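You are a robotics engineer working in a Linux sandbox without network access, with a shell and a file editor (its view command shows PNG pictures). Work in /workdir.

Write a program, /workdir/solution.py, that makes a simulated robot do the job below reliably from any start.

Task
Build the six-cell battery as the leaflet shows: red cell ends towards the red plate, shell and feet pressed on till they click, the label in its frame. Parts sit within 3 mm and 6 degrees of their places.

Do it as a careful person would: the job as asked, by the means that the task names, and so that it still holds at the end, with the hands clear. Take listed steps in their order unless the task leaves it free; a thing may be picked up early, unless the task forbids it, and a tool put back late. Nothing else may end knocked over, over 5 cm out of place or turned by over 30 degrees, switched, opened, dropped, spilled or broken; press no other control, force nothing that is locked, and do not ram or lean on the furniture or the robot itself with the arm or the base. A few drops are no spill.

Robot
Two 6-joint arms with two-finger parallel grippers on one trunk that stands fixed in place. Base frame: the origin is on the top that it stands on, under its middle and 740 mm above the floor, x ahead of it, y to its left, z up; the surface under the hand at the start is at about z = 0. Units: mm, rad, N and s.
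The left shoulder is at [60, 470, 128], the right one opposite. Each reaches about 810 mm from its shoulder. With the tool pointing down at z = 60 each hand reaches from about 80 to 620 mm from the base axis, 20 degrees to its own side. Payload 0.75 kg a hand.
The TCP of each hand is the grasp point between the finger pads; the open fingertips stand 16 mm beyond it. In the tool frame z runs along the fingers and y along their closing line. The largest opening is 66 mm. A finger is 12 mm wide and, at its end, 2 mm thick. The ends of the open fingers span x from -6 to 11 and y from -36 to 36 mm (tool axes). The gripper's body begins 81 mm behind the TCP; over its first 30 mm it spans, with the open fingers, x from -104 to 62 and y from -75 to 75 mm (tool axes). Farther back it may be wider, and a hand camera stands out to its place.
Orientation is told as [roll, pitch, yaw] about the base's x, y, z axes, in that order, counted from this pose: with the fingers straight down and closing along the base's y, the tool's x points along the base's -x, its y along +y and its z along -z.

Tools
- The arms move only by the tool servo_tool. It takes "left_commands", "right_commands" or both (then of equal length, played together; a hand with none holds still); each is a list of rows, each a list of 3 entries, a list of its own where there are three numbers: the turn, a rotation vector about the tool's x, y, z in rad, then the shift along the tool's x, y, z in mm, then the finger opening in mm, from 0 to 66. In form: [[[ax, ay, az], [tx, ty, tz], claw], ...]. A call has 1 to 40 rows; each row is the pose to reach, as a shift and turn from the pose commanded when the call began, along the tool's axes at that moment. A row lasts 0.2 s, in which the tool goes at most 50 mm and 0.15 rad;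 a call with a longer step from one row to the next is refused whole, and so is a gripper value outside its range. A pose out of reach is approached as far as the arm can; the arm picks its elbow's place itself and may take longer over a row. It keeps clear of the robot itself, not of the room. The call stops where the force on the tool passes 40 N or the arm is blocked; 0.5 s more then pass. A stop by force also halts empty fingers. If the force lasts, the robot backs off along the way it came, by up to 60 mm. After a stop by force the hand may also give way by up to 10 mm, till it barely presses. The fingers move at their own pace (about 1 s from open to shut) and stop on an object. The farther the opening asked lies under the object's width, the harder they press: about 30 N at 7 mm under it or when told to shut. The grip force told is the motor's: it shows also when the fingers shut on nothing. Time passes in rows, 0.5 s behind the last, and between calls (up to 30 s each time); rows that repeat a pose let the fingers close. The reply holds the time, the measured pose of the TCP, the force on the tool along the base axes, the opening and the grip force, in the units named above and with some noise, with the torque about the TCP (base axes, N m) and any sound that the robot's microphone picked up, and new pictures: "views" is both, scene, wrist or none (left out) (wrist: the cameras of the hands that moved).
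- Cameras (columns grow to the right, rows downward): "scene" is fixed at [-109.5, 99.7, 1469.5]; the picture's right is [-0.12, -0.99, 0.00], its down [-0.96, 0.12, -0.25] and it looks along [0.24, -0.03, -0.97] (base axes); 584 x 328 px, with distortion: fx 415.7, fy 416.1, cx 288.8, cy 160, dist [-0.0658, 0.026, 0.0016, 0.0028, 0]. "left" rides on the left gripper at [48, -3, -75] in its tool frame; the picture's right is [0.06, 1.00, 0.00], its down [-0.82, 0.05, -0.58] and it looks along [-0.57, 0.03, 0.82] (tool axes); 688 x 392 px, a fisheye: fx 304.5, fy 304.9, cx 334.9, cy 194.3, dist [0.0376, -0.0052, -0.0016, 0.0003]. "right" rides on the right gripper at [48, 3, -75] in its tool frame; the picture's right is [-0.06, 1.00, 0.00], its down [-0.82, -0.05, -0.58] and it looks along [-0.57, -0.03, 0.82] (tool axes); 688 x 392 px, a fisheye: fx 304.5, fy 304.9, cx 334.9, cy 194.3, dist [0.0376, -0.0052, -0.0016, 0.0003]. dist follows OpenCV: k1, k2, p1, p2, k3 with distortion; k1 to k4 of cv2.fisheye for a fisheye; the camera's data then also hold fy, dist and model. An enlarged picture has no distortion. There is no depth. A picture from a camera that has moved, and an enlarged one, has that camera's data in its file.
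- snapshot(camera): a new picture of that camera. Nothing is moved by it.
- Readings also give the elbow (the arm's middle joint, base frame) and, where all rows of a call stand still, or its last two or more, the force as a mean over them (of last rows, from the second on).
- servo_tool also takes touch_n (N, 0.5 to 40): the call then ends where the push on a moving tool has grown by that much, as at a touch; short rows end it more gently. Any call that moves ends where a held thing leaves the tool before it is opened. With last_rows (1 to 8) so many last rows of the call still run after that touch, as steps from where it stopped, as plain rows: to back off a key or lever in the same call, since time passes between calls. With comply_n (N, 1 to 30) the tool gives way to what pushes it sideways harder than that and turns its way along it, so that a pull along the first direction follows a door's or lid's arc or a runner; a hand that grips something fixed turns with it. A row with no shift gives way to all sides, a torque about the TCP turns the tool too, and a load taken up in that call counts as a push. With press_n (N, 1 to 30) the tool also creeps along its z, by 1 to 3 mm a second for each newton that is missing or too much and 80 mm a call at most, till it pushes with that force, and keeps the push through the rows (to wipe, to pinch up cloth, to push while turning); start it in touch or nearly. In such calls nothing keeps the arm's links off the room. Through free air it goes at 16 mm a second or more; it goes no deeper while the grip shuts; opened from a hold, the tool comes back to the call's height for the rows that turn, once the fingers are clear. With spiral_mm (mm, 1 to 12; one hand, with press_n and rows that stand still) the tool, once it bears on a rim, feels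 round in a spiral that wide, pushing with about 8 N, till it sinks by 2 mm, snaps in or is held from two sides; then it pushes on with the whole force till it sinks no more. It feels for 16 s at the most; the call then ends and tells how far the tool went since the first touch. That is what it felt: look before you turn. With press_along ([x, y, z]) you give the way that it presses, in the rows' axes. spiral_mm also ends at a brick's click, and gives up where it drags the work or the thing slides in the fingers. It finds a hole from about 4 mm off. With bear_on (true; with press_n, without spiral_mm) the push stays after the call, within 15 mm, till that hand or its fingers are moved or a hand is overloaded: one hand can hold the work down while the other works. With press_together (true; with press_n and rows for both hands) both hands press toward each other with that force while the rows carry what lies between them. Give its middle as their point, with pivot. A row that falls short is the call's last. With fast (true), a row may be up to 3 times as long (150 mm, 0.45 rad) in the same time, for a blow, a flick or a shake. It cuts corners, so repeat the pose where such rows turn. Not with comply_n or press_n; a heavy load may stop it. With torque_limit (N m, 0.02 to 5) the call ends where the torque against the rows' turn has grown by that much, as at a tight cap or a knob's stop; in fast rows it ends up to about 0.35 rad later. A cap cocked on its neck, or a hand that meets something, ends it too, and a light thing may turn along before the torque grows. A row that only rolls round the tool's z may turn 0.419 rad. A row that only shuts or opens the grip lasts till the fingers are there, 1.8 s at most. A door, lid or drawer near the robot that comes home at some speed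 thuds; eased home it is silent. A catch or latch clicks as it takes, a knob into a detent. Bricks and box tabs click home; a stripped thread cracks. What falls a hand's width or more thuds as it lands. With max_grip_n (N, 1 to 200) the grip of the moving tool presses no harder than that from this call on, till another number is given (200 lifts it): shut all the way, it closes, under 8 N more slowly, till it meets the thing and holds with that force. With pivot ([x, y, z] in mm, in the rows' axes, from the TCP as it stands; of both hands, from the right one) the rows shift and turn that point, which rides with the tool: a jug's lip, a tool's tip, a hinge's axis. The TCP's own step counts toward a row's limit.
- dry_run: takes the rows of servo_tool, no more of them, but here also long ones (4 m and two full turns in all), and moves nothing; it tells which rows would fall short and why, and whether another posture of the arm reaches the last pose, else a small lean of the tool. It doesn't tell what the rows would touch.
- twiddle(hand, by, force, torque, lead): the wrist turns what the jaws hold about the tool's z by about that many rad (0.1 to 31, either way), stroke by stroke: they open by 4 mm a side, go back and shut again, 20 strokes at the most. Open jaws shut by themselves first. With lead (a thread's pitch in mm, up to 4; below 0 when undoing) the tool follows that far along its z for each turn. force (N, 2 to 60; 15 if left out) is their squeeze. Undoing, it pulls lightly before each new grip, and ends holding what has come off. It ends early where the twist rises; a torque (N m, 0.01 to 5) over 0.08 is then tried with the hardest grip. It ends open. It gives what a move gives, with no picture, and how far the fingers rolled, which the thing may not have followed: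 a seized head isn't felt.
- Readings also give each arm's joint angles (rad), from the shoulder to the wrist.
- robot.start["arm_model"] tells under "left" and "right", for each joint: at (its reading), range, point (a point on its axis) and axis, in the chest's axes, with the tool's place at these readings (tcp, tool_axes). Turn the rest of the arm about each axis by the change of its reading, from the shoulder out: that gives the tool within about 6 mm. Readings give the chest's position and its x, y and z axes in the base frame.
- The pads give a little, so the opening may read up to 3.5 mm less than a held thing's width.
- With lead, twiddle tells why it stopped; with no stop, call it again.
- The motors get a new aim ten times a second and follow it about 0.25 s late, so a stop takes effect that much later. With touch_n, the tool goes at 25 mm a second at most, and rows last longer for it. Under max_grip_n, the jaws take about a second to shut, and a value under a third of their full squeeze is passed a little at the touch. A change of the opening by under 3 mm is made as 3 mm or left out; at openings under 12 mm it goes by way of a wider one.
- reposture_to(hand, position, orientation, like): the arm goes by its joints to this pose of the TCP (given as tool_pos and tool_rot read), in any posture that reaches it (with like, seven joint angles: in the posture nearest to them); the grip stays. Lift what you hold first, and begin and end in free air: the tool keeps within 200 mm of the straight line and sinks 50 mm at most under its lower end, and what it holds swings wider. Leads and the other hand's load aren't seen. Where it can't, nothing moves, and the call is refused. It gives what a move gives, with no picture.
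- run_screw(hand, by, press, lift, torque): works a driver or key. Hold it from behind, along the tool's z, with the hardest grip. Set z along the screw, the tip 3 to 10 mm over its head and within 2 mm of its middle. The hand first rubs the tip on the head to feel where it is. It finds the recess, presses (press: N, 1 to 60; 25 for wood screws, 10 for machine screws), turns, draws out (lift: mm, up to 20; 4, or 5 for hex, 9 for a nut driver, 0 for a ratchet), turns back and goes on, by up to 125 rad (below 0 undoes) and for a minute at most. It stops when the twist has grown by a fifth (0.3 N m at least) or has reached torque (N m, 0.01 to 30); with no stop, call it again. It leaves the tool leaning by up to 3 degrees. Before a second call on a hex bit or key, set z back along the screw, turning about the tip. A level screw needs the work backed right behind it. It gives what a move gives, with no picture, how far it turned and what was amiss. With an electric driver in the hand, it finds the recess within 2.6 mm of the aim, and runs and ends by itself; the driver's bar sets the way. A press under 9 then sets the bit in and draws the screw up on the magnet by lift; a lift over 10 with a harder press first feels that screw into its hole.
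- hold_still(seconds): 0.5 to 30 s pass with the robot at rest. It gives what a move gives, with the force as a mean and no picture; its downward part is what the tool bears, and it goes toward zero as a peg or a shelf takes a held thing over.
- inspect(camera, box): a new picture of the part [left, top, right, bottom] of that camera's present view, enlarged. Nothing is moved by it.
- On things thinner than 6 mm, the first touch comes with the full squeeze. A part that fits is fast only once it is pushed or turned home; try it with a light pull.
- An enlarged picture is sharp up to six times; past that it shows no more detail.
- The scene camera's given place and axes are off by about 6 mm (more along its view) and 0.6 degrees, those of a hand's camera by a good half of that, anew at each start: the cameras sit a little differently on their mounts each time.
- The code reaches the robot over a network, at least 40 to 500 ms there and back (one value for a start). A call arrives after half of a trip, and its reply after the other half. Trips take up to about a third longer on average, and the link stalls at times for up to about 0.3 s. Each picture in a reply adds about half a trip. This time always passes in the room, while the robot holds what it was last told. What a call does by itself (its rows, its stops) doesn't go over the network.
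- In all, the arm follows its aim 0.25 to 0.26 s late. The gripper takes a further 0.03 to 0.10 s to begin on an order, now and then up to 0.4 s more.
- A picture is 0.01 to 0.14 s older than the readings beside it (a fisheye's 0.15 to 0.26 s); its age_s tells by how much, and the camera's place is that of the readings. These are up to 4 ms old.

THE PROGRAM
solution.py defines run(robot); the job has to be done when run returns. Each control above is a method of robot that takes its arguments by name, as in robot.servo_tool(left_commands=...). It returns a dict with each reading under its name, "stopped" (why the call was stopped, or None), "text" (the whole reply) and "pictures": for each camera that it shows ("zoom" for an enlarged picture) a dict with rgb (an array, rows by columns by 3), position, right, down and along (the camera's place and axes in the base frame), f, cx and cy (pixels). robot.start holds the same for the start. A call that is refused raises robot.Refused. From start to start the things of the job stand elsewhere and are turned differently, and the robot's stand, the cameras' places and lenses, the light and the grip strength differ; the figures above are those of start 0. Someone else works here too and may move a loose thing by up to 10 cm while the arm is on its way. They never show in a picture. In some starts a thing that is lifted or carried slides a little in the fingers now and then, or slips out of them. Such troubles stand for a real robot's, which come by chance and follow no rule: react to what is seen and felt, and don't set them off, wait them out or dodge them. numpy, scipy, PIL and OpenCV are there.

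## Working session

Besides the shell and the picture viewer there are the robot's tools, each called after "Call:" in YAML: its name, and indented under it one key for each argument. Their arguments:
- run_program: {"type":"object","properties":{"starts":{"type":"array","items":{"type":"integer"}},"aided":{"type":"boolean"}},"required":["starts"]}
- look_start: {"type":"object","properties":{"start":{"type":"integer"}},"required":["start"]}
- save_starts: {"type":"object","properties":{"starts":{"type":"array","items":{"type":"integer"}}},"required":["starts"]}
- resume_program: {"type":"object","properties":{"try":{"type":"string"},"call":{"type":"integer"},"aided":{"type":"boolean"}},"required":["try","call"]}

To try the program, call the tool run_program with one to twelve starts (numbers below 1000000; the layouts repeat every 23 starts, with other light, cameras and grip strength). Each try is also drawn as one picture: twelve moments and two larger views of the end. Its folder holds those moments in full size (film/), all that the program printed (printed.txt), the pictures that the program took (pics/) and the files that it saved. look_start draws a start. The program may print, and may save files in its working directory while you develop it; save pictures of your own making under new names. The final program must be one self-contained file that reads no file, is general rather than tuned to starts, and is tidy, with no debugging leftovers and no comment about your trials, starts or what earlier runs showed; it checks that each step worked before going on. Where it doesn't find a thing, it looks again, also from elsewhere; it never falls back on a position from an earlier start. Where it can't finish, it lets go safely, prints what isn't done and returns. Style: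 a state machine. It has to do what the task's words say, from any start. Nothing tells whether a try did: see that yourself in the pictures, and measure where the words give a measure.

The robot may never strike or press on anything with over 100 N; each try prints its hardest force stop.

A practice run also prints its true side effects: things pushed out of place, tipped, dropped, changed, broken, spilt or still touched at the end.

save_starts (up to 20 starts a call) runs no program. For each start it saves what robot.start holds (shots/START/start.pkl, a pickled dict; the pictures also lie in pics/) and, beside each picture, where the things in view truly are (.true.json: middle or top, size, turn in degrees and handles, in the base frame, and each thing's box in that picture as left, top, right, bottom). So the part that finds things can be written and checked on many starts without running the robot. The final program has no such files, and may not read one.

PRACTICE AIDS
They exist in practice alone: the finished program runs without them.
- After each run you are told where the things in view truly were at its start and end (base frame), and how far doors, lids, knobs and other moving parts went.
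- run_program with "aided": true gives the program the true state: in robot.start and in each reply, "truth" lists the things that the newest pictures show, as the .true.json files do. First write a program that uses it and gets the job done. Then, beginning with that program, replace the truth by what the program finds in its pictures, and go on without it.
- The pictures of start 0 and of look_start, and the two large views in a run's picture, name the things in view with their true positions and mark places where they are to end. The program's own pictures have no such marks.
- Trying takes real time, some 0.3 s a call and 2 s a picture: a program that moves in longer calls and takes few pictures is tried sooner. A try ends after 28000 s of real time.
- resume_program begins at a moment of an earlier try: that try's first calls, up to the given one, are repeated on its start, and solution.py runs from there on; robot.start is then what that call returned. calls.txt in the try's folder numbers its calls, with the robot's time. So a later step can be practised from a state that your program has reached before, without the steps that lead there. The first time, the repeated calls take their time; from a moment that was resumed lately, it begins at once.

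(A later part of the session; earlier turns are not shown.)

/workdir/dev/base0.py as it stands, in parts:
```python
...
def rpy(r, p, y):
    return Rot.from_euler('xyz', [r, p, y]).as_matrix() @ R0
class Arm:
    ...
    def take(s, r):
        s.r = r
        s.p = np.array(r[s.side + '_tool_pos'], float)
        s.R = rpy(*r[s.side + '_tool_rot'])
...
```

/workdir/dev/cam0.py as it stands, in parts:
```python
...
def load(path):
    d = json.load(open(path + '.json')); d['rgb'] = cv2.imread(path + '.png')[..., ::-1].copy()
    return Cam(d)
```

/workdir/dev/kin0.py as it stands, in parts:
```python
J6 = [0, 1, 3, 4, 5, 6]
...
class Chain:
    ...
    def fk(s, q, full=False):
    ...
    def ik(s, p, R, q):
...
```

Call:
run_program:
  starts: [0]
  aided: true

```text
start 0: the program ran to its end; ended at 220 s after 170 calls; force stops 0; side effects: none; picture: runs/008_start0/film.png
truly, at the start (base frame, mm): round cell middle [141.0, -19.0, 9.0], turned 21.0 degrees; round cell middle [407.0, 22.0, 9.0], turned 133.0 degrees; round cell middle [251.0, 324.0, 17.0], turned -148.0 degrees; round cell middle [125.0, 132.0, 13.0], turned -140.0 degrees; round cell middle [393.0, -103.0, 9.0], turned -81.0 degrees; round cell middle [142.0, -144.0, 9.0], turned 109.0 degrees; black contact plate middle [335.0, 178.0, 15.0], turned -110.0 degrees; white contact plate middle [369.0, 273.0, 15.0], turned -110.0 degrees; white contact plate middle [319.0, 131.0, 15.0], turned -110.0 degrees; red contact plate middle [352.0, 226.0, 15.0], turned -110.0 degrees; green protection board middle [72.0, -256.0, 9.0], turned -105.0 degrees; yellow connector middle [178.0, -255.0, 9.0], turned 159.0 degrees; rating label middle [463.0, -133.0, 75.0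], turned -79.0 degrees; upper shell middle [441.0, -372.0, 16.0], turned 82.0 degrees; rubber foot middle [317.0, -449.0, 10.0], turned 34.0 degrees; rubber foot middle [354.0, -235.0, 4.0], turned 129.0 degrees
truly, at the end (base frame, mm): round cell middle [141.0, -19.0, 9.0], turned 21.0 degrees; round cell middle [407.0, 22.0, 9.0], turned 133.0 degrees; round cell middle [251.0, 324.0, 17.0], turned -148.0 degrees; round cell middle [125.0, 132.0, 13.0], turned -140.0 degrees; round cell middle [393.0, -103.0, 9.0], turned -81.0 degrees; round cell middle [142.0, -144.0, 9.0], turned 109.0 degrees; black contact plate middle [335.0, 178.0, 15.0], turned -110.0 degrees; white contact plate middle [369.0, 273.0, 15.0], turned -110.0 degrees; white contact plate middle [319.0, 131.0, 15.0], turned -110.0 degrees; red contact plate middle [352.0, 226.0, 15.0], turned -110.0 degrees; green protection board middle [72.0, -256.0, 9.0], turned -105.0 degrees; yellow connector middle [178.0, -255.0, 9.0], turned 159.0 degrees; rating label middle [463.0, -133.0, 75.0], turned -79.0 degrees; upper shell middle [441.0, -372.0, 16.0], turned 82.0 degrees; rubber foot middle [317.0, -449.0, 10.0], turned 34.0 degrees; rubber foot middle [354.0, -235.0, 4.0], turned 129.0 degrees
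2.2 None [-0.5 -0.5 -7.7] [-0.016, 0.005, -0.004]
21.0 None [ 0.  -2.5 -6.4] [0.003, 0.014, 1.564]
39.6 None [ -1.6   1.  -11.5] [0.003, 0.033, 0.508]
57.5 None [-0.6 -0.8 -5.9] [-0.01, 0.023, 0.501]
75.5 None [-3.5  0.7 -3.9] [0.0, 0.012, 0.0]
93.2 None [-1.8 -1.7 -4.6] [-0.01, 0.506, -0.002]
112.2 None [ 0.6  0.9 -1.2] [0.004, -0.004, -0.002]
131.0 None [ 0.7  2.9 -6.6] [-0.007, 0.012, -1.565]
149.3 None [ -1.2   0.2 -13.2] [-0.002, 0.035, -0.506]
167.2 None [ 0.6  0.9 -2.9] [0.01, 0.011, -0.497]
185.4 None [-5.   0.4 -2.6] [0.004, 0.012, 0.0]
203.2 None [-0.3  1.9 -3.3] [0.007, 0.499, 0.005]
t: 218.2
left_tool_pos: [265.7, 253.1, 161.1]
left_tool_rot: [-0.007, 0.476, -0.015]
left_contact_force: [2.5, -0.9, -1.6]
left_mean force: [1.92, -0.94, -2.03]
left_torque: [0.09, 0.09, -0.03]
left_gripper_width: 66.1
left_grasp_force: 0.0
left_joint angles: [0.63, 0.07, 0.0, 1.787, 0.276, 1.676, 0.59]
left_elbow: [124.9, 423.1, 423.0]
right_tool_pos: [248.7, -420.2, 245.9]
right_tool_rot: [-0.005, 0.011, 0.0]
right_contact_force: [-0.7, 0.3, 0.3]
right_mean force: [0.05, 0.08, 0.13]
right_torque: [-0.01, -0.01, -0.01]
right_gripper_width: 66.1
right_grasp_force: 0.0
right_joint angles: [0.26, -0.534, 0.0, 2.007, -0.002, 1.679, 0.26]
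right_elbow: [-38.1, -496.0, 416.9]
left joints allow a turn about the tool's z of: [3.491, -2.443]
chest position: [-0.2, 0.1, 128.1]
chest axes: [[1.0, 0.0, 0.0], [0.0, 1.0, 0.0], [0.0, 0.0, 1.0]]
```

```bash
cd /workdir; python3 dev/t5.py
```

```text
No module named 'matplotlib'
runs/008_start0/log.pkl left
0 56 tau 0.0 0.0 [1,tau,s,s|tau|,hold,size] [-0.09  0.    3.14  0.   -0.3  -2.2 ] sd 2.22 | lag~[1,tau,tf] [-0.07  0.   -4.18] sd 2.82
1 39 tau 3.5 9.8 [1,tau,s,s|tau|,hold,size] [-6.94 -1.72  5.32  1.75 -0.71 -0.48] sd 2.13 | lag~[1,tau,tf] [-10.34  -0.51 -11.98] sd 11.61
2 51 tau 3.9 4.6 [1,tau,s,s|tau|,hold,size] [21.22 -6.41 24.   -4.18  0.17 -2.57] sd 2.82 | lag~[1,tau,tf] [23.22 -6.74 -3.96] sd 3.64
3 51 tau -0.2 0.1 [1,tau,s,s|tau|,hold,size] [ 0.96 -4.47  1.29  2.45 -0.08  0.3 ] sd 1.70 | lag~[1,tau,tf] [ 1.17 -4.9  -4.86] sd 2.44
4 54 tau -0.4 0.1 [1,tau,s,s|tau|,hold,size] [-0.65 -6.17  3.61  4.15 -0.18 -1.69] sd 2.77 | lag~[1,tau,tf] [-0.18 -3.   -0.39] sd 4.28
5 56 tau -0.0 0.0 [1,tau,s,s|tau|,hold,size] [-0.2  31.49  3.   -4.91 -0.31  0.54] sd 3.68 | lag~[1,tau,tf] [  0.27  11.96 -52.07] sd 4.36
runs/008_start0/log.pkl right
0 55 tau 0.0 0.0 [1,tau,s,s|tau|,hold,size] [ 0.44  0.    3.75  0.    0.49 -1.52] sd 2.35 | lag~[1,tau,tf] [ 0.04  0.   -5.73] sd 3.57
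1 38 tau 3.5 9.8 [1,tau,s,s|tau|,hold,size] [ 0.92 -2.96  7.35  1.29  0.49  0.35] sd 2.55 | lag~[1,tau,tf] [-4.36 -1.93 -9.91] sd 13.31
2 43 tau 4.0 4.6 [1,tau,s,s|tau|,hold,size] [18.37 -5.9  13.69 -1.74  1.51 -2.86] sd 4.34 | lag~[1,tau,tf] [-2.16 -0.98 -3.91] sd 4.24
3 50 tau -0.2 0.1 [1,tau,s,s|tau|,hold,size] [ 0.28 -4.86  2.05 -1.76 -0.15  0.6 ] sd 2.37 | lag~[1,tau,tf] [ 0.14 -5.89 -4.37] sd 2.95
4 52 tau -0.4 0.1 [1,tau,s,s|tau|,hold,size] [ 0.01 -3.34  5.07 -1.37 -0.7  -3.07] sd 2.98 | lag~[1,tau,tf] [ 0.48 -1.19 -1.42] sd 4.45
5 56 tau -0.0 0.0 [1,tau,s,s|tau|,hold,size] [  0.48  17.8    0.28 -48.21  -0.63   4.02] sd 3.50 | lag~[1,tau,tf] [  0.54 -24.76 -39.06] sd 3.80
```

```bash
cd /workdir; cat > dev/t6.py <<'EOF'
import sys,glob; sys.path.insert(0,'dev')
exec(open('dev/base0.py').read()); exec(open('dev/kin0.py').read())
np.set_printoptions(precision=0,suppress=True,linewidth=200)
st,log=pickle.load(open('runs/008_start0/log.pkl','rb'))
f=lambda v:' '.join('%4.0f'%x for x in v*1000)
for o in log[:36]:
    print(o['hold'],'want',f(o['qc']-o['qprev']),'| lag',f(o['qc']-o['q']),'| rd',f(o['qr']-o['q']))
EOF
python3 dev/t6.py
```

```text
1 want   -2   21  -27   26   -5  -11 | lag   -1   -5  -14    4   -3   -5 | rd   -0   -0   -2   -0    0   -0
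2 want   15  -48   11  -42   19    1 | lag    6  -39    0   -4    4    2 | rd   -0    1   -1    0   -1    1
4 want  -19   -9  -15   18  -27   -5 | lag   -2   -7  -17    7    2   -1 | rd    2    2   -1   -0    1    1
1 want   -8  -49   10   -2   20   28 | lag   -2  -40    1   -3    7    5 | rd    1    0   -0   -1    1   -1
2 want   36   -3  -12   -3  -10    4 | lag    7   -4  -11   -1    2    4 | rd    1   -0   -2    0    1    1
4 want  -15  -52   -6   24   24    2 | lag    1  -38   -6   -1    5    6 | rd    1    0   -2   -1    2    1
1 want  -23   -5  -16  -36    6    3 | lag   -0   -4  -13   -4    5    2 | rd   -0    1   -0    0    1    0
2 want   27  -26    9   19   -2   -3 | lag    6  -26    1    2    0    2 | rd    0    0   -1    1    3    0
4 want  -16   18   -8   16  -16    5 | lag   -1   -5   -7   -0   -7    0 | rd    1   -0   -1   -1   -0    1
1 want    1  -64    3    4   27  -16 | lag    1  -36   -1    1    8    4 | rd    0   -1   -0    1   -0    1
2 want    5  -42  -14   -6    6   -6 | lag    5  -37  -14   -2    5    0 | rd    0   -0   -0    2   -1   -0
4 want    2   14   -5   10  -29   10 | lag    1   -4   -6    3   -3    3 | rd   -0    1   -2   -0   -1   -0
1 want   21  -11   -8  -21   13   16 | lag    5  -10   -9   -8    2    8 | rd    1    1   -2    0    3    0
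2 want    2   27   -4    3    7  -28 | lag    1   -9   -2    4    3   -5 | rd    1    0    0   -0   -1    1
4 want    2  -75    8   -0  -17    1 | lag    1  -55    9   -3  -11    1 | rd    0    1   -1   -2   -0    1
1 want   -6  -46  -17  -11  -16    6 | lag   -2  -45   -1   -5   -7    5 | rd    1    0   -1   -1    1    0
2 want  -31   -9   -2   31   13    6 | lag   -4   -9   -3    4    4    1 | rd   -1    1   -2    0    0   -2
4 want   34   -9   23  -15   -2  -11 | lag    6  -11    6   -3   -3   -1 | rd    1    1   -1    0    1    1
1 want   12  -42  -27  -16  -18   27 | lag    5  -41   -3   -4   -9    7 | rd    1    1   -1    1    1   -1
2 want  -10  -50    5   14   12   -8 | lag   -6  -47    3    6    2   -6 | rd   -0    1   -3    2    2   -1
4 want  -12   10   24    3   -9  -10 | lag   -4   -3   -8    1    3   -1 | rd    0    0   -2   -1   -0    1
1 want  -28  -54  -34   -2   -4    9 | lag   -3  -43  -18   -0   -0    2 | rd    0    0   -1    1   -1   -2
2 want   40    3   12   22   14   19 | lag    1   -1  -14    1    8   -0 | rd    0    1   -1   -2    0    1
4 want  -13  -23  -57  -13  -11  -39 | lag   -4  -24  -26   -3    4   -4 | rd   -1   -0   -2    1    1   -1
1 want   -4   -8  -14   14   -0  -14 | lag   -3   -7  -15   -2    0    1 | rd    0    2   -1    1    1   -1
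2 want   20  -38  -15    2  -20   30 | lag   -0  -35   -9    1   -5    2 | rd    1    0    1   -0   -1    2
4 want  -39  -36  -13    1    8   14 | lag   -8  -35  -11    1    4   -4 | rd    1   -1    1   -0   -0    0
1 want   14  -10    6  -26    5   -6 | lag    1  -11   -4   -6    5   -4 | rd   -1   -1   -1   -1    0    0
2 want  -20   13   11   -3   17  -32 | lag   -5   -1   -2    1    2   -5 | rd   -0   -1    1    1   -1   -1
4 want    4  -40  -47    7   19  -10 | lag    1  -30  -17    2    3   -2 | rd    1    1    1   -0   -1    2
1 want   19  -35   -5   23  -45   -1 | lag    3  -32   -6    1   -3   -3 | rd    0   -1    0    2    1   -1
2 want   15  -47   32  -14   37   14 | lag    0  -33   -2    1    5    0 | rd    0   -1   -0   -1   -1   -1
4 want  -31    7  -51   -7  -17   -7 | lag   -5   -0  -18    0   -3    0 | rd    1   -1    0    0   -1   -0
1 want  -17  -43   15   -3   18    7 | lag   -4  -33   -5   -0    7    5 | rd    0    1   -1   -1    1    1
2 want   33    8   -3   -5    6  -12 | lag    2   -4   -3   -3    2   -7 | rd    1    0   -1   -1   -0    1
4 want  -37   15   -7   21  -11   11 | lag   -3   -1   -6    3   -8    2 | rd    0   -0    1   -1    0    1
```

```bash
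cd /workdir; cat dev/base0.py dev/kin0.py > solution.py; cat >> solution.py <<'EOF'
def run(robot):
    import io, contextlib
    A = Arm(robot, 'right'); C = Chain(robot.start, 'right'); s = 'right'
    def go(p, R, **k):
        with contextlib.redirect_stdout(io.StringIO()):
            return A.go(p, R, **k)
    p = np.array([270., -60, 110]); r = go(p, rpy(0, 0, 0))
    r = robot.reposture_to(hand=s, position=[float(v) for v in p], orientation=[0, 0, 0], like=r[s + '_joint angles']); A.take(r)
    q0 = C.ik(A.cp, A.cR, np.array(r[s + '_joint angles'])[J6])
    out = []
    seq = list(np.arange(0, 12.1, .5)) + [12] * 4 + list(np.arange(12, -12.1, -1)) + [0] * 4
    for sc in ([1, 0, 0, 0, 0, 0], [0, 0, 1.5, 0, 0, 0], [0, 0, 0, 1, 1, 1]):
        for d in seq:
            qc = q0 + np.array(sc) * d / 1000
            r = go(*C.fk(qc), hold=0)
            out.append((sc, d, (C.ik(A.p, A.R, qc) - q0) * 1000, A.p - p, r['t']))
    pickle.dump(out, open('log.pkl', 'wb'))
EOF
```

```text
(no output)
```

Call:
run_program:
  starts: [0]
  aided: true

```text
start 0: the program ran to its end; ended at 138 s after 176 calls; force stops 0; side effects: none; picture: runs/009_start0/film.png
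truly, at the start (base frame, mm): round cell middle [141.0, -19.0, 9.0], turned 21.0 degrees; round cell middle [407.0, 22.0, 9.0], turned 133.0 degrees; round cell middle [251.0, 324.0, 17.0], turned -148.0 degrees; round cell middle [125.0, 132.0, 13.0], turned -140.0 degrees; round cell middle [393.0, -103.0, 9.0], turned -81.0 degrees; round cell middle [142.0, -144.0, 9.0], turned 109.0 degrees; black contact plate middle [335.0, 178.0, 15.0], turned -110.0 degrees; white contact plate middle [369.0, 273.0, 15.0], turned -110.0 degrees; white contact plate middle [319.0, 131.0, 15.0], turned -110.0 degrees; red contact plate middle [352.0, 226.0, 15.0], turned -110.0 degrees; green protection board middle [72.0, -256.0, 9.0], turned -105.0 degrees; yellow connector middle [178.0, -255.0, 9.0], turned 159.0 degrees; rating label middle [463.0, -133.0, 75.0], turned -79.0 degrees; upper shell middle [441.0, -372.0, 16.0], turned 82.0 degrees; rubber foot middle [317.0, -449.0, 10.0], turned 34.0 degrees; rubber foot middle [354.0, -235.0, 4.0], turned 129.0 degrees
truly, at the end (base frame, mm): round cell middle [141.0, -19.0, 9.0], turned 21.0 degrees; round cell middle [407.0, 22.0, 9.0], turned 133.0 degrees; round cell middle [251.0, 324.0, 17.0], turned -148.0 degrees; round cell middle [125.0, 132.0, 13.0], turned -140.0 degrees; round cell middle [393.0, -103.0, 9.0], turned -81.0 degrees; round cell middle [142.0, -144.0, 9.0], turned 109.0 degrees; black contact plate middle [335.0, 178.0, 15.0], turned -110.0 degrees; white contact plate middle [369.0, 273.0, 15.0], turned -110.0 degrees; white contact plate middle [319.0, 131.0, 15.0], turned -110.0 degrees; red contact plate middle [352.0, 226.0, 15.0], turned -110.0 degrees; green protection board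 middle [72.0, -256.0, 9.0], turned -105.0 degrees; yellow connector middle [178.0, -255.0, 9.0], turned 159.0 degrees; rating label middle [463.0, -133.0, 75.0], turned -79.0 degrees; upper shell middle [441.0, -372.0, 16.0], turned 82.0 degrees; rubber foot middle [317.0, -449.0, 10.0], turned 34.0 degrees; rubber foot middle [354.0, -235.0, 4.0], turned 129.0 degrees
```

```bash
cd /workdir; python3 -c "
import pickle,numpy as np
o=pickle.load(open('runs/009_start0/log.pkl','rb')); n=len(o)//3
f=lambda v:' '.join('%5.1f'%x for x in v)
for i in range(n):
    print('%5.1f'%o[i][1],'|',f(o[i][2][[0,1]]),'p',f(o[i][3]),'|',f(o[n+i][2][[2]]),'p',f(o[n+i][3]),'|',f(o[2*n+i][2][3:]),'p',f(o[2*n+i][3]))
print(o[1][4]-o[0][4])
"
```

```text
  0.0 |  -0.1   7.4 p  -0.1  -1.3  -4.6 |   6.9 p  -0.7  -2.0  -8.3 |   2.7  -2.8   2.4 p  -0.3  -0.3  -7.7
  0.5 |  -0.1   7.4 p  -0.1  -1.3  -4.6 |   7.1 p  -0.8  -2.0  -8.3 |   2.7  -3.6   2.5 p  -0.4  -0.4  -7.9
  1.0 |  -0.1   7.5 p  -0.1  -1.3  -4.7 |   7.3 p  -0.8  -2.0  -8.4 |   4.5  -2.8   1.2 p  -0.4  -0.5  -8.0
  1.5 |  -0.1   7.5 p  -0.1  -1.3  -4.7 |   8.4 p  -1.1  -2.0  -8.6 |   3.6  -1.2   1.9 p  -0.5  -0.6  -8.2
  2.0 |  -0.1   7.6 p  -0.1  -1.3  -4.8 |   8.6 p  -1.1  -2.0  -8.7 |   3.6  -1.7   1.7 p  -0.4  -0.6  -8.4
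  2.5 |   0.2   7.8 p  -0.2  -1.4  -4.9 |   8.6 p  -1.1  -2.0  -8.7 |   3.6  -2.3   1.8 p  -0.5  -0.7  -8.5
  3.0 |  -0.6   8.4 p  -0.2  -1.4  -4.9 |   9.9 p  -1.0  -1.8  -9.0 |   3.6  -2.7   1.7 p  -0.5  -0.8  -8.6
  3.5 |  -0.3   8.7 p  -0.3  -1.3  -5.0 |   9.0 p  -1.1  -1.9  -9.1 |   3.5  -2.4   1.4 p  -0.6  -1.3  -9.2
  4.0 |  -0.1   8.5 p  -0.4  -1.3  -5.0 |  10.1 p  -1.1  -2.1  -9.2 |   3.5  -2.9   1.5 p  -0.7  -1.4  -9.3
  4.5 |  -0.1   8.6 p  -0.4  -1.3  -5.1 |  12.0 p  -1.4  -3.0  -9.3 |   6.8  -1.1   1.6 p  -1.5  -1.6  -9.6
  5.0 |  -0.1   8.5 p  -0.4  -1.3  -5.0 |  10.8 p  -1.5  -3.1  -9.3 |   6.8  -1.3   2.1 p  -1.8  -1.7  -9.5
  5.5 |   2.4   8.7 p  -1.4  -0.8  -5.2 |  11.5 p  -1.5  -3.2  -9.4 |   6.8  -1.3   2.1 p  -1.8  -1.7  -9.5
  6.0 |   2.9   9.8 p  -1.5  -0.8  -5.3 |  11.7 p  -1.6  -3.3  -9.6 |   6.8  -1.4   2.3 p  -1.9  -1.7  -9.5
  6.5 |   3.2  10.0 p  -1.6  -0.7  -5.4 |  12.6 p  -1.7  -3.4  -9.7 |   6.8  -1.2   2.4 p  -1.9  -1.6  -9.5
  7.0 |   2.6   9.6 p  -2.2  -0.6  -5.6 |  14.4 p  -1.8  -3.4 -10.5 |   6.8  -0.8   2.5 p  -1.9  -1.5  -9.4
  7.5 |   2.9   9.9 p  -2.3  -0.5  -5.7 |  16.2 p  -2.0  -3.7 -10.9 |  11.5   5.1   5.2 p  -2.8  -1.4  -8.2
  8.0 |   2.9  10.0 p  -2.3  -0.5  -5.8 |  16.8 p  -2.0  -3.8 -11.0 |  11.5   5.4   5.1 p  -2.7  -1.3  -8.2
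  8.5 |   3.1   9.9 p  -2.4  -0.5  -5.9 |  18.3 p  -2.0  -3.9 -11.5 |  11.5   5.9   5.2 p  -2.7  -1.2  -8.1
  9.0 |   3.1  10.0 p  -2.4  -0.5  -6.0 |  16.4 p  -2.1  -4.0 -11.6 |  11.5   5.6   5.2 p  -2.7  -1.2  -8.2
  9.5 |   3.3   9.9 p  -2.5  -0.5  -6.1 |  22.1 p  -2.7  -4.9 -12.6 |  11.5   5.6   5.2 p  -2.7  -1.2  -8.2
 10.0 |   4.8  10.2 p  -3.1  -0.1  -6.1 |  23.3 p  -2.6  -5.0 -12.6 |  11.6   5.2  12.0 p  -2.7  -1.2  -8.3
 10.5 |   5.0  10.2 p  -3.2  -0.1  -6.2 |  21.2 p  -2.6  -5.1 -12.7 |  11.7   5.2  13.0 p  -2.7  -1.2  -8.3
 11.0 |   5.3  10.4 p  -3.3   0.0  -6.3 |  21.8 p  -2.6  -5.2 -12.8 |  11.7   5.3  13.1 p  -2.7  -1.1  -8.3
 11.5 |   6.2  10.9 p  -3.6   0.3  -6.4 |  23.5 p  -3.2  -5.0 -12.9 |  14.5   6.8  14.7 p  -3.3  -0.8  -8.4
 12.0 |   6.9  10.9 p  -3.9   0.4  -6.5 |  21.8 p  -3.2  -4.7 -13.0 |  15.4   4.8  14.2 p  -3.3  -0.7  -8.3
 12.0 |   7.0  10.6 p  -4.0   0.3  -6.7 |  22.4 p  -3.2  -4.8 -13.1 |  15.4   4.8  14.2 p  -3.3  -0.7  -8.3
 12.0 |   7.2  10.5 p  -4.1   0.3  -6.8 |  21.7 p  -3.2  -5.0 -13.2 |  15.4   4.8  14.2 p  -3.3  -0.7  -8.3
 12.0 |   7.3  11.8 p  -4.2   0.2  -7.0 |  21.7 p  -3.2  -5.0 -13.2 |  14.5   7.3  14.8 p  -3.3  -0.7  -8.3
 12.0 |   7.3  11.3 p  -4.3   0.0  -7.3 |  22.2 p  -3.2  -5.1 -13.2 |  14.5   7.4  14.6 p  -3.2  -0.7  -8.3
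 12.0 |   7.5  11.2 p  -4.4   0.0  -7.4 |  22.2 p  -3.2  -5.1 -13.2 |  14.5   7.4  14.6 p  -3.2  -0.7  -8.3
 11.0 |   7.6  11.0 p  -4.5  -0.1  -7.6 |  22.4 p  -3.1  -5.2 -13.2 |  14.5   7.4  14.6 p  -3.2  -0.7  -8.3
 10.0 |   7.6  11.1 p  -4.5  -0.1  -7.7 |  22.4 p  -3.1  -5.2 -13.2 |  14.5   7.8  14.4 p  -3.1  -0.7  -8.2
  9.0 |   7.6  11.1 p  -4.5  -0.1  -7.8 |  22.7 p  -3.5  -5.9 -13.1 |  14.3   7.9   7.5 p  -3.1  -0.7  -8.2
  8.0 |   7.5  10.8 p  -4.5  -0.2  -7.8 |  21.4 p  -3.4  -6.0 -12.3 |  14.8   6.9   7.1 p  -3.0  -0.6  -8.2
  7.0 |   7.6  11.1 p  -4.5  -0.1  -7.8 |  14.9 p  -3.0  -4.9 -10.7 |  14.8   6.9   7.1 p  -3.0  -0.6  -8.2
  6.0 |   7.6  11.4 p  -4.5   0.0  -7.8 |  14.9 p  -2.7  -4.3 -10.8 |  14.7   7.0   6.9 p  -2.9  -0.6  -8.2
  5.0 |   7.4  11.4 p  -4.4  -0.1  -7.9 |  16.3 p  -2.7  -4.2 -10.8 |   6.9   6.9   8.1 p  -1.1  -1.3  -8.2
  4.0 |   6.1  11.2 p  -3.9  -0.4  -7.9 |  14.6 p  -2.2  -3.8 -10.1 |   6.9   7.0   8.2 p  -1.1  -1.2  -8.2
  3.0 |   6.6  12.1 p  -3.8  -0.5  -8.0 |  13.2 p  -2.1  -3.6 -10.0 |   6.9   7.0   8.2 p  -1.1  -1.2  -8.2
  2.0 |   4.9  12.2 p  -3.1  -0.8  -8.0 |   8.1 p  -1.8  -2.9  -9.0 |   5.4   2.8   2.5 p  -0.8  -0.3  -8.4
  1.0 |   4.6  12.1 p  -3.0  -0.9  -8.0 |   7.6 p  -1.5  -2.4  -8.9 |   5.4   3.2   2.3 p  -0.7  -0.3  -8.3
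  0.0 |   4.4  12.3 p  -2.9  -0.9  -8.1 |   9.0 p  -1.3  -2.4  -8.9 |   5.4   3.7   2.4 p  -0.7  -0.2  -8.2
 -1.0 |   4.3  12.0 p  -2.9  -1.0  -8.1 |   8.3 p  -1.2  -2.3  -8.9 |  -2.4   4.6   4.3 p   0.8  -0.7  -7.8
 -2.0 |   0.7  12.3 p  -1.4  -1.7  -8.2 |   3.9 p  -0.9  -1.5  -8.0 |  -2.0   3.8   4.0 p   0.9  -0.5  -7.8
 -3.0 |   0.2  12.3 p  -1.2  -1.8  -8.2 |   2.8 p  -0.8  -1.4  -7.8 |  -2.9  -6.2  -0.2 p   1.6   1.0  -7.9
 -4.0 |  -0.7  13.2 p  -0.7  -1.8  -8.3 |   3.1 p  -0.9  -1.5  -7.6 |  -2.9  -7.1  -2.1 p   1.5   0.9  -8.1
 -5.0 |  -2.6  12.7 p   0.0  -2.3  -8.3 |   3.1 p  -0.7  -1.2  -7.6 |  -1.1  -6.3  -3.4 p   1.5   0.8  -8.2
 -6.0 |  -2.9  12.7 p   0.1  -2.4  -8.4 |  -1.4 p  -0.2  -0.4  -6.7 |  -1.1  -6.6  -3.4 p   1.5   0.8  -8.3
 -7.0 |  -3.0  13.1 p   0.2  -2.7  -8.3 |  -2.7 p  -0.1   0.0  -6.2 |  -1.6  -5.5  -4.2 p   1.5   0.7  -8.3
 -8.0 |  -4.0  12.3 p   0.5  -2.7  -8.3 |  -2.0 p  -0.3   0.0  -6.3 |  -1.6  -5.4  -4.4 p   1.6   0.7  -8.3
 -9.0 |  -4.0  12.2 p   0.5  -2.7  -8.2 |  -2.9 p  -0.2   0.1  -6.2 |  -1.6  -4.6  -6.5 p   1.8   0.9  -8.2
-10.0 |  -5.2  12.4 p   1.0  -2.9  -8.2 |  -8.6 p   0.8   1.5  -4.6 |  -9.5  -4.3 -11.7 p   3.4   0.4  -8.0
-11.0 |  -5.4  11.8 p   1.0  -3.1  -8.2 | -10.2 p   0.9   1.7  -4.4 | -11.3  -5.2 -10.9 p   3.6   0.4  -7.9
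-12.0 |  -6.6  11.7 p   1.5  -3.4  -8.2 |  -7.1 p   1.0   2.0  -4.4 | -11.3  -5.0 -10.8 p   3.6   0.5  -7.9
  0.0 |  -1.4  13.9 p  -0.3  -2.1  -8.1 |  -0.1 p   0.0   0.1  -6.9 |   0.8  -0.9  -0.3 p   1.3   0.8  -7.8
  0.0 |  -0.9  13.9 p  -0.5  -2.0  -8.1 |   1.5 p  -0.1  -0.1  -7.1 |   0.8  -1.5  -0.2 p   1.2   0.7  -7.9
  0.0 |  -0.8  13.8 p  -0.6  -2.0  -8.2 |   0.5 p  -0.1  -0.2  -7.3 |   0.8  -1.9  -0.3 p   1.2   0.6  -8.0
  0.0 |  -0.6  13.7 p  -0.7  -2.0  -8.2 |   1.7 p  -0.1  -0.4  -7.4 |   0.8  -2.2  -0.3 p   1.2   0.6  -8.1
0.7999999999999998
```

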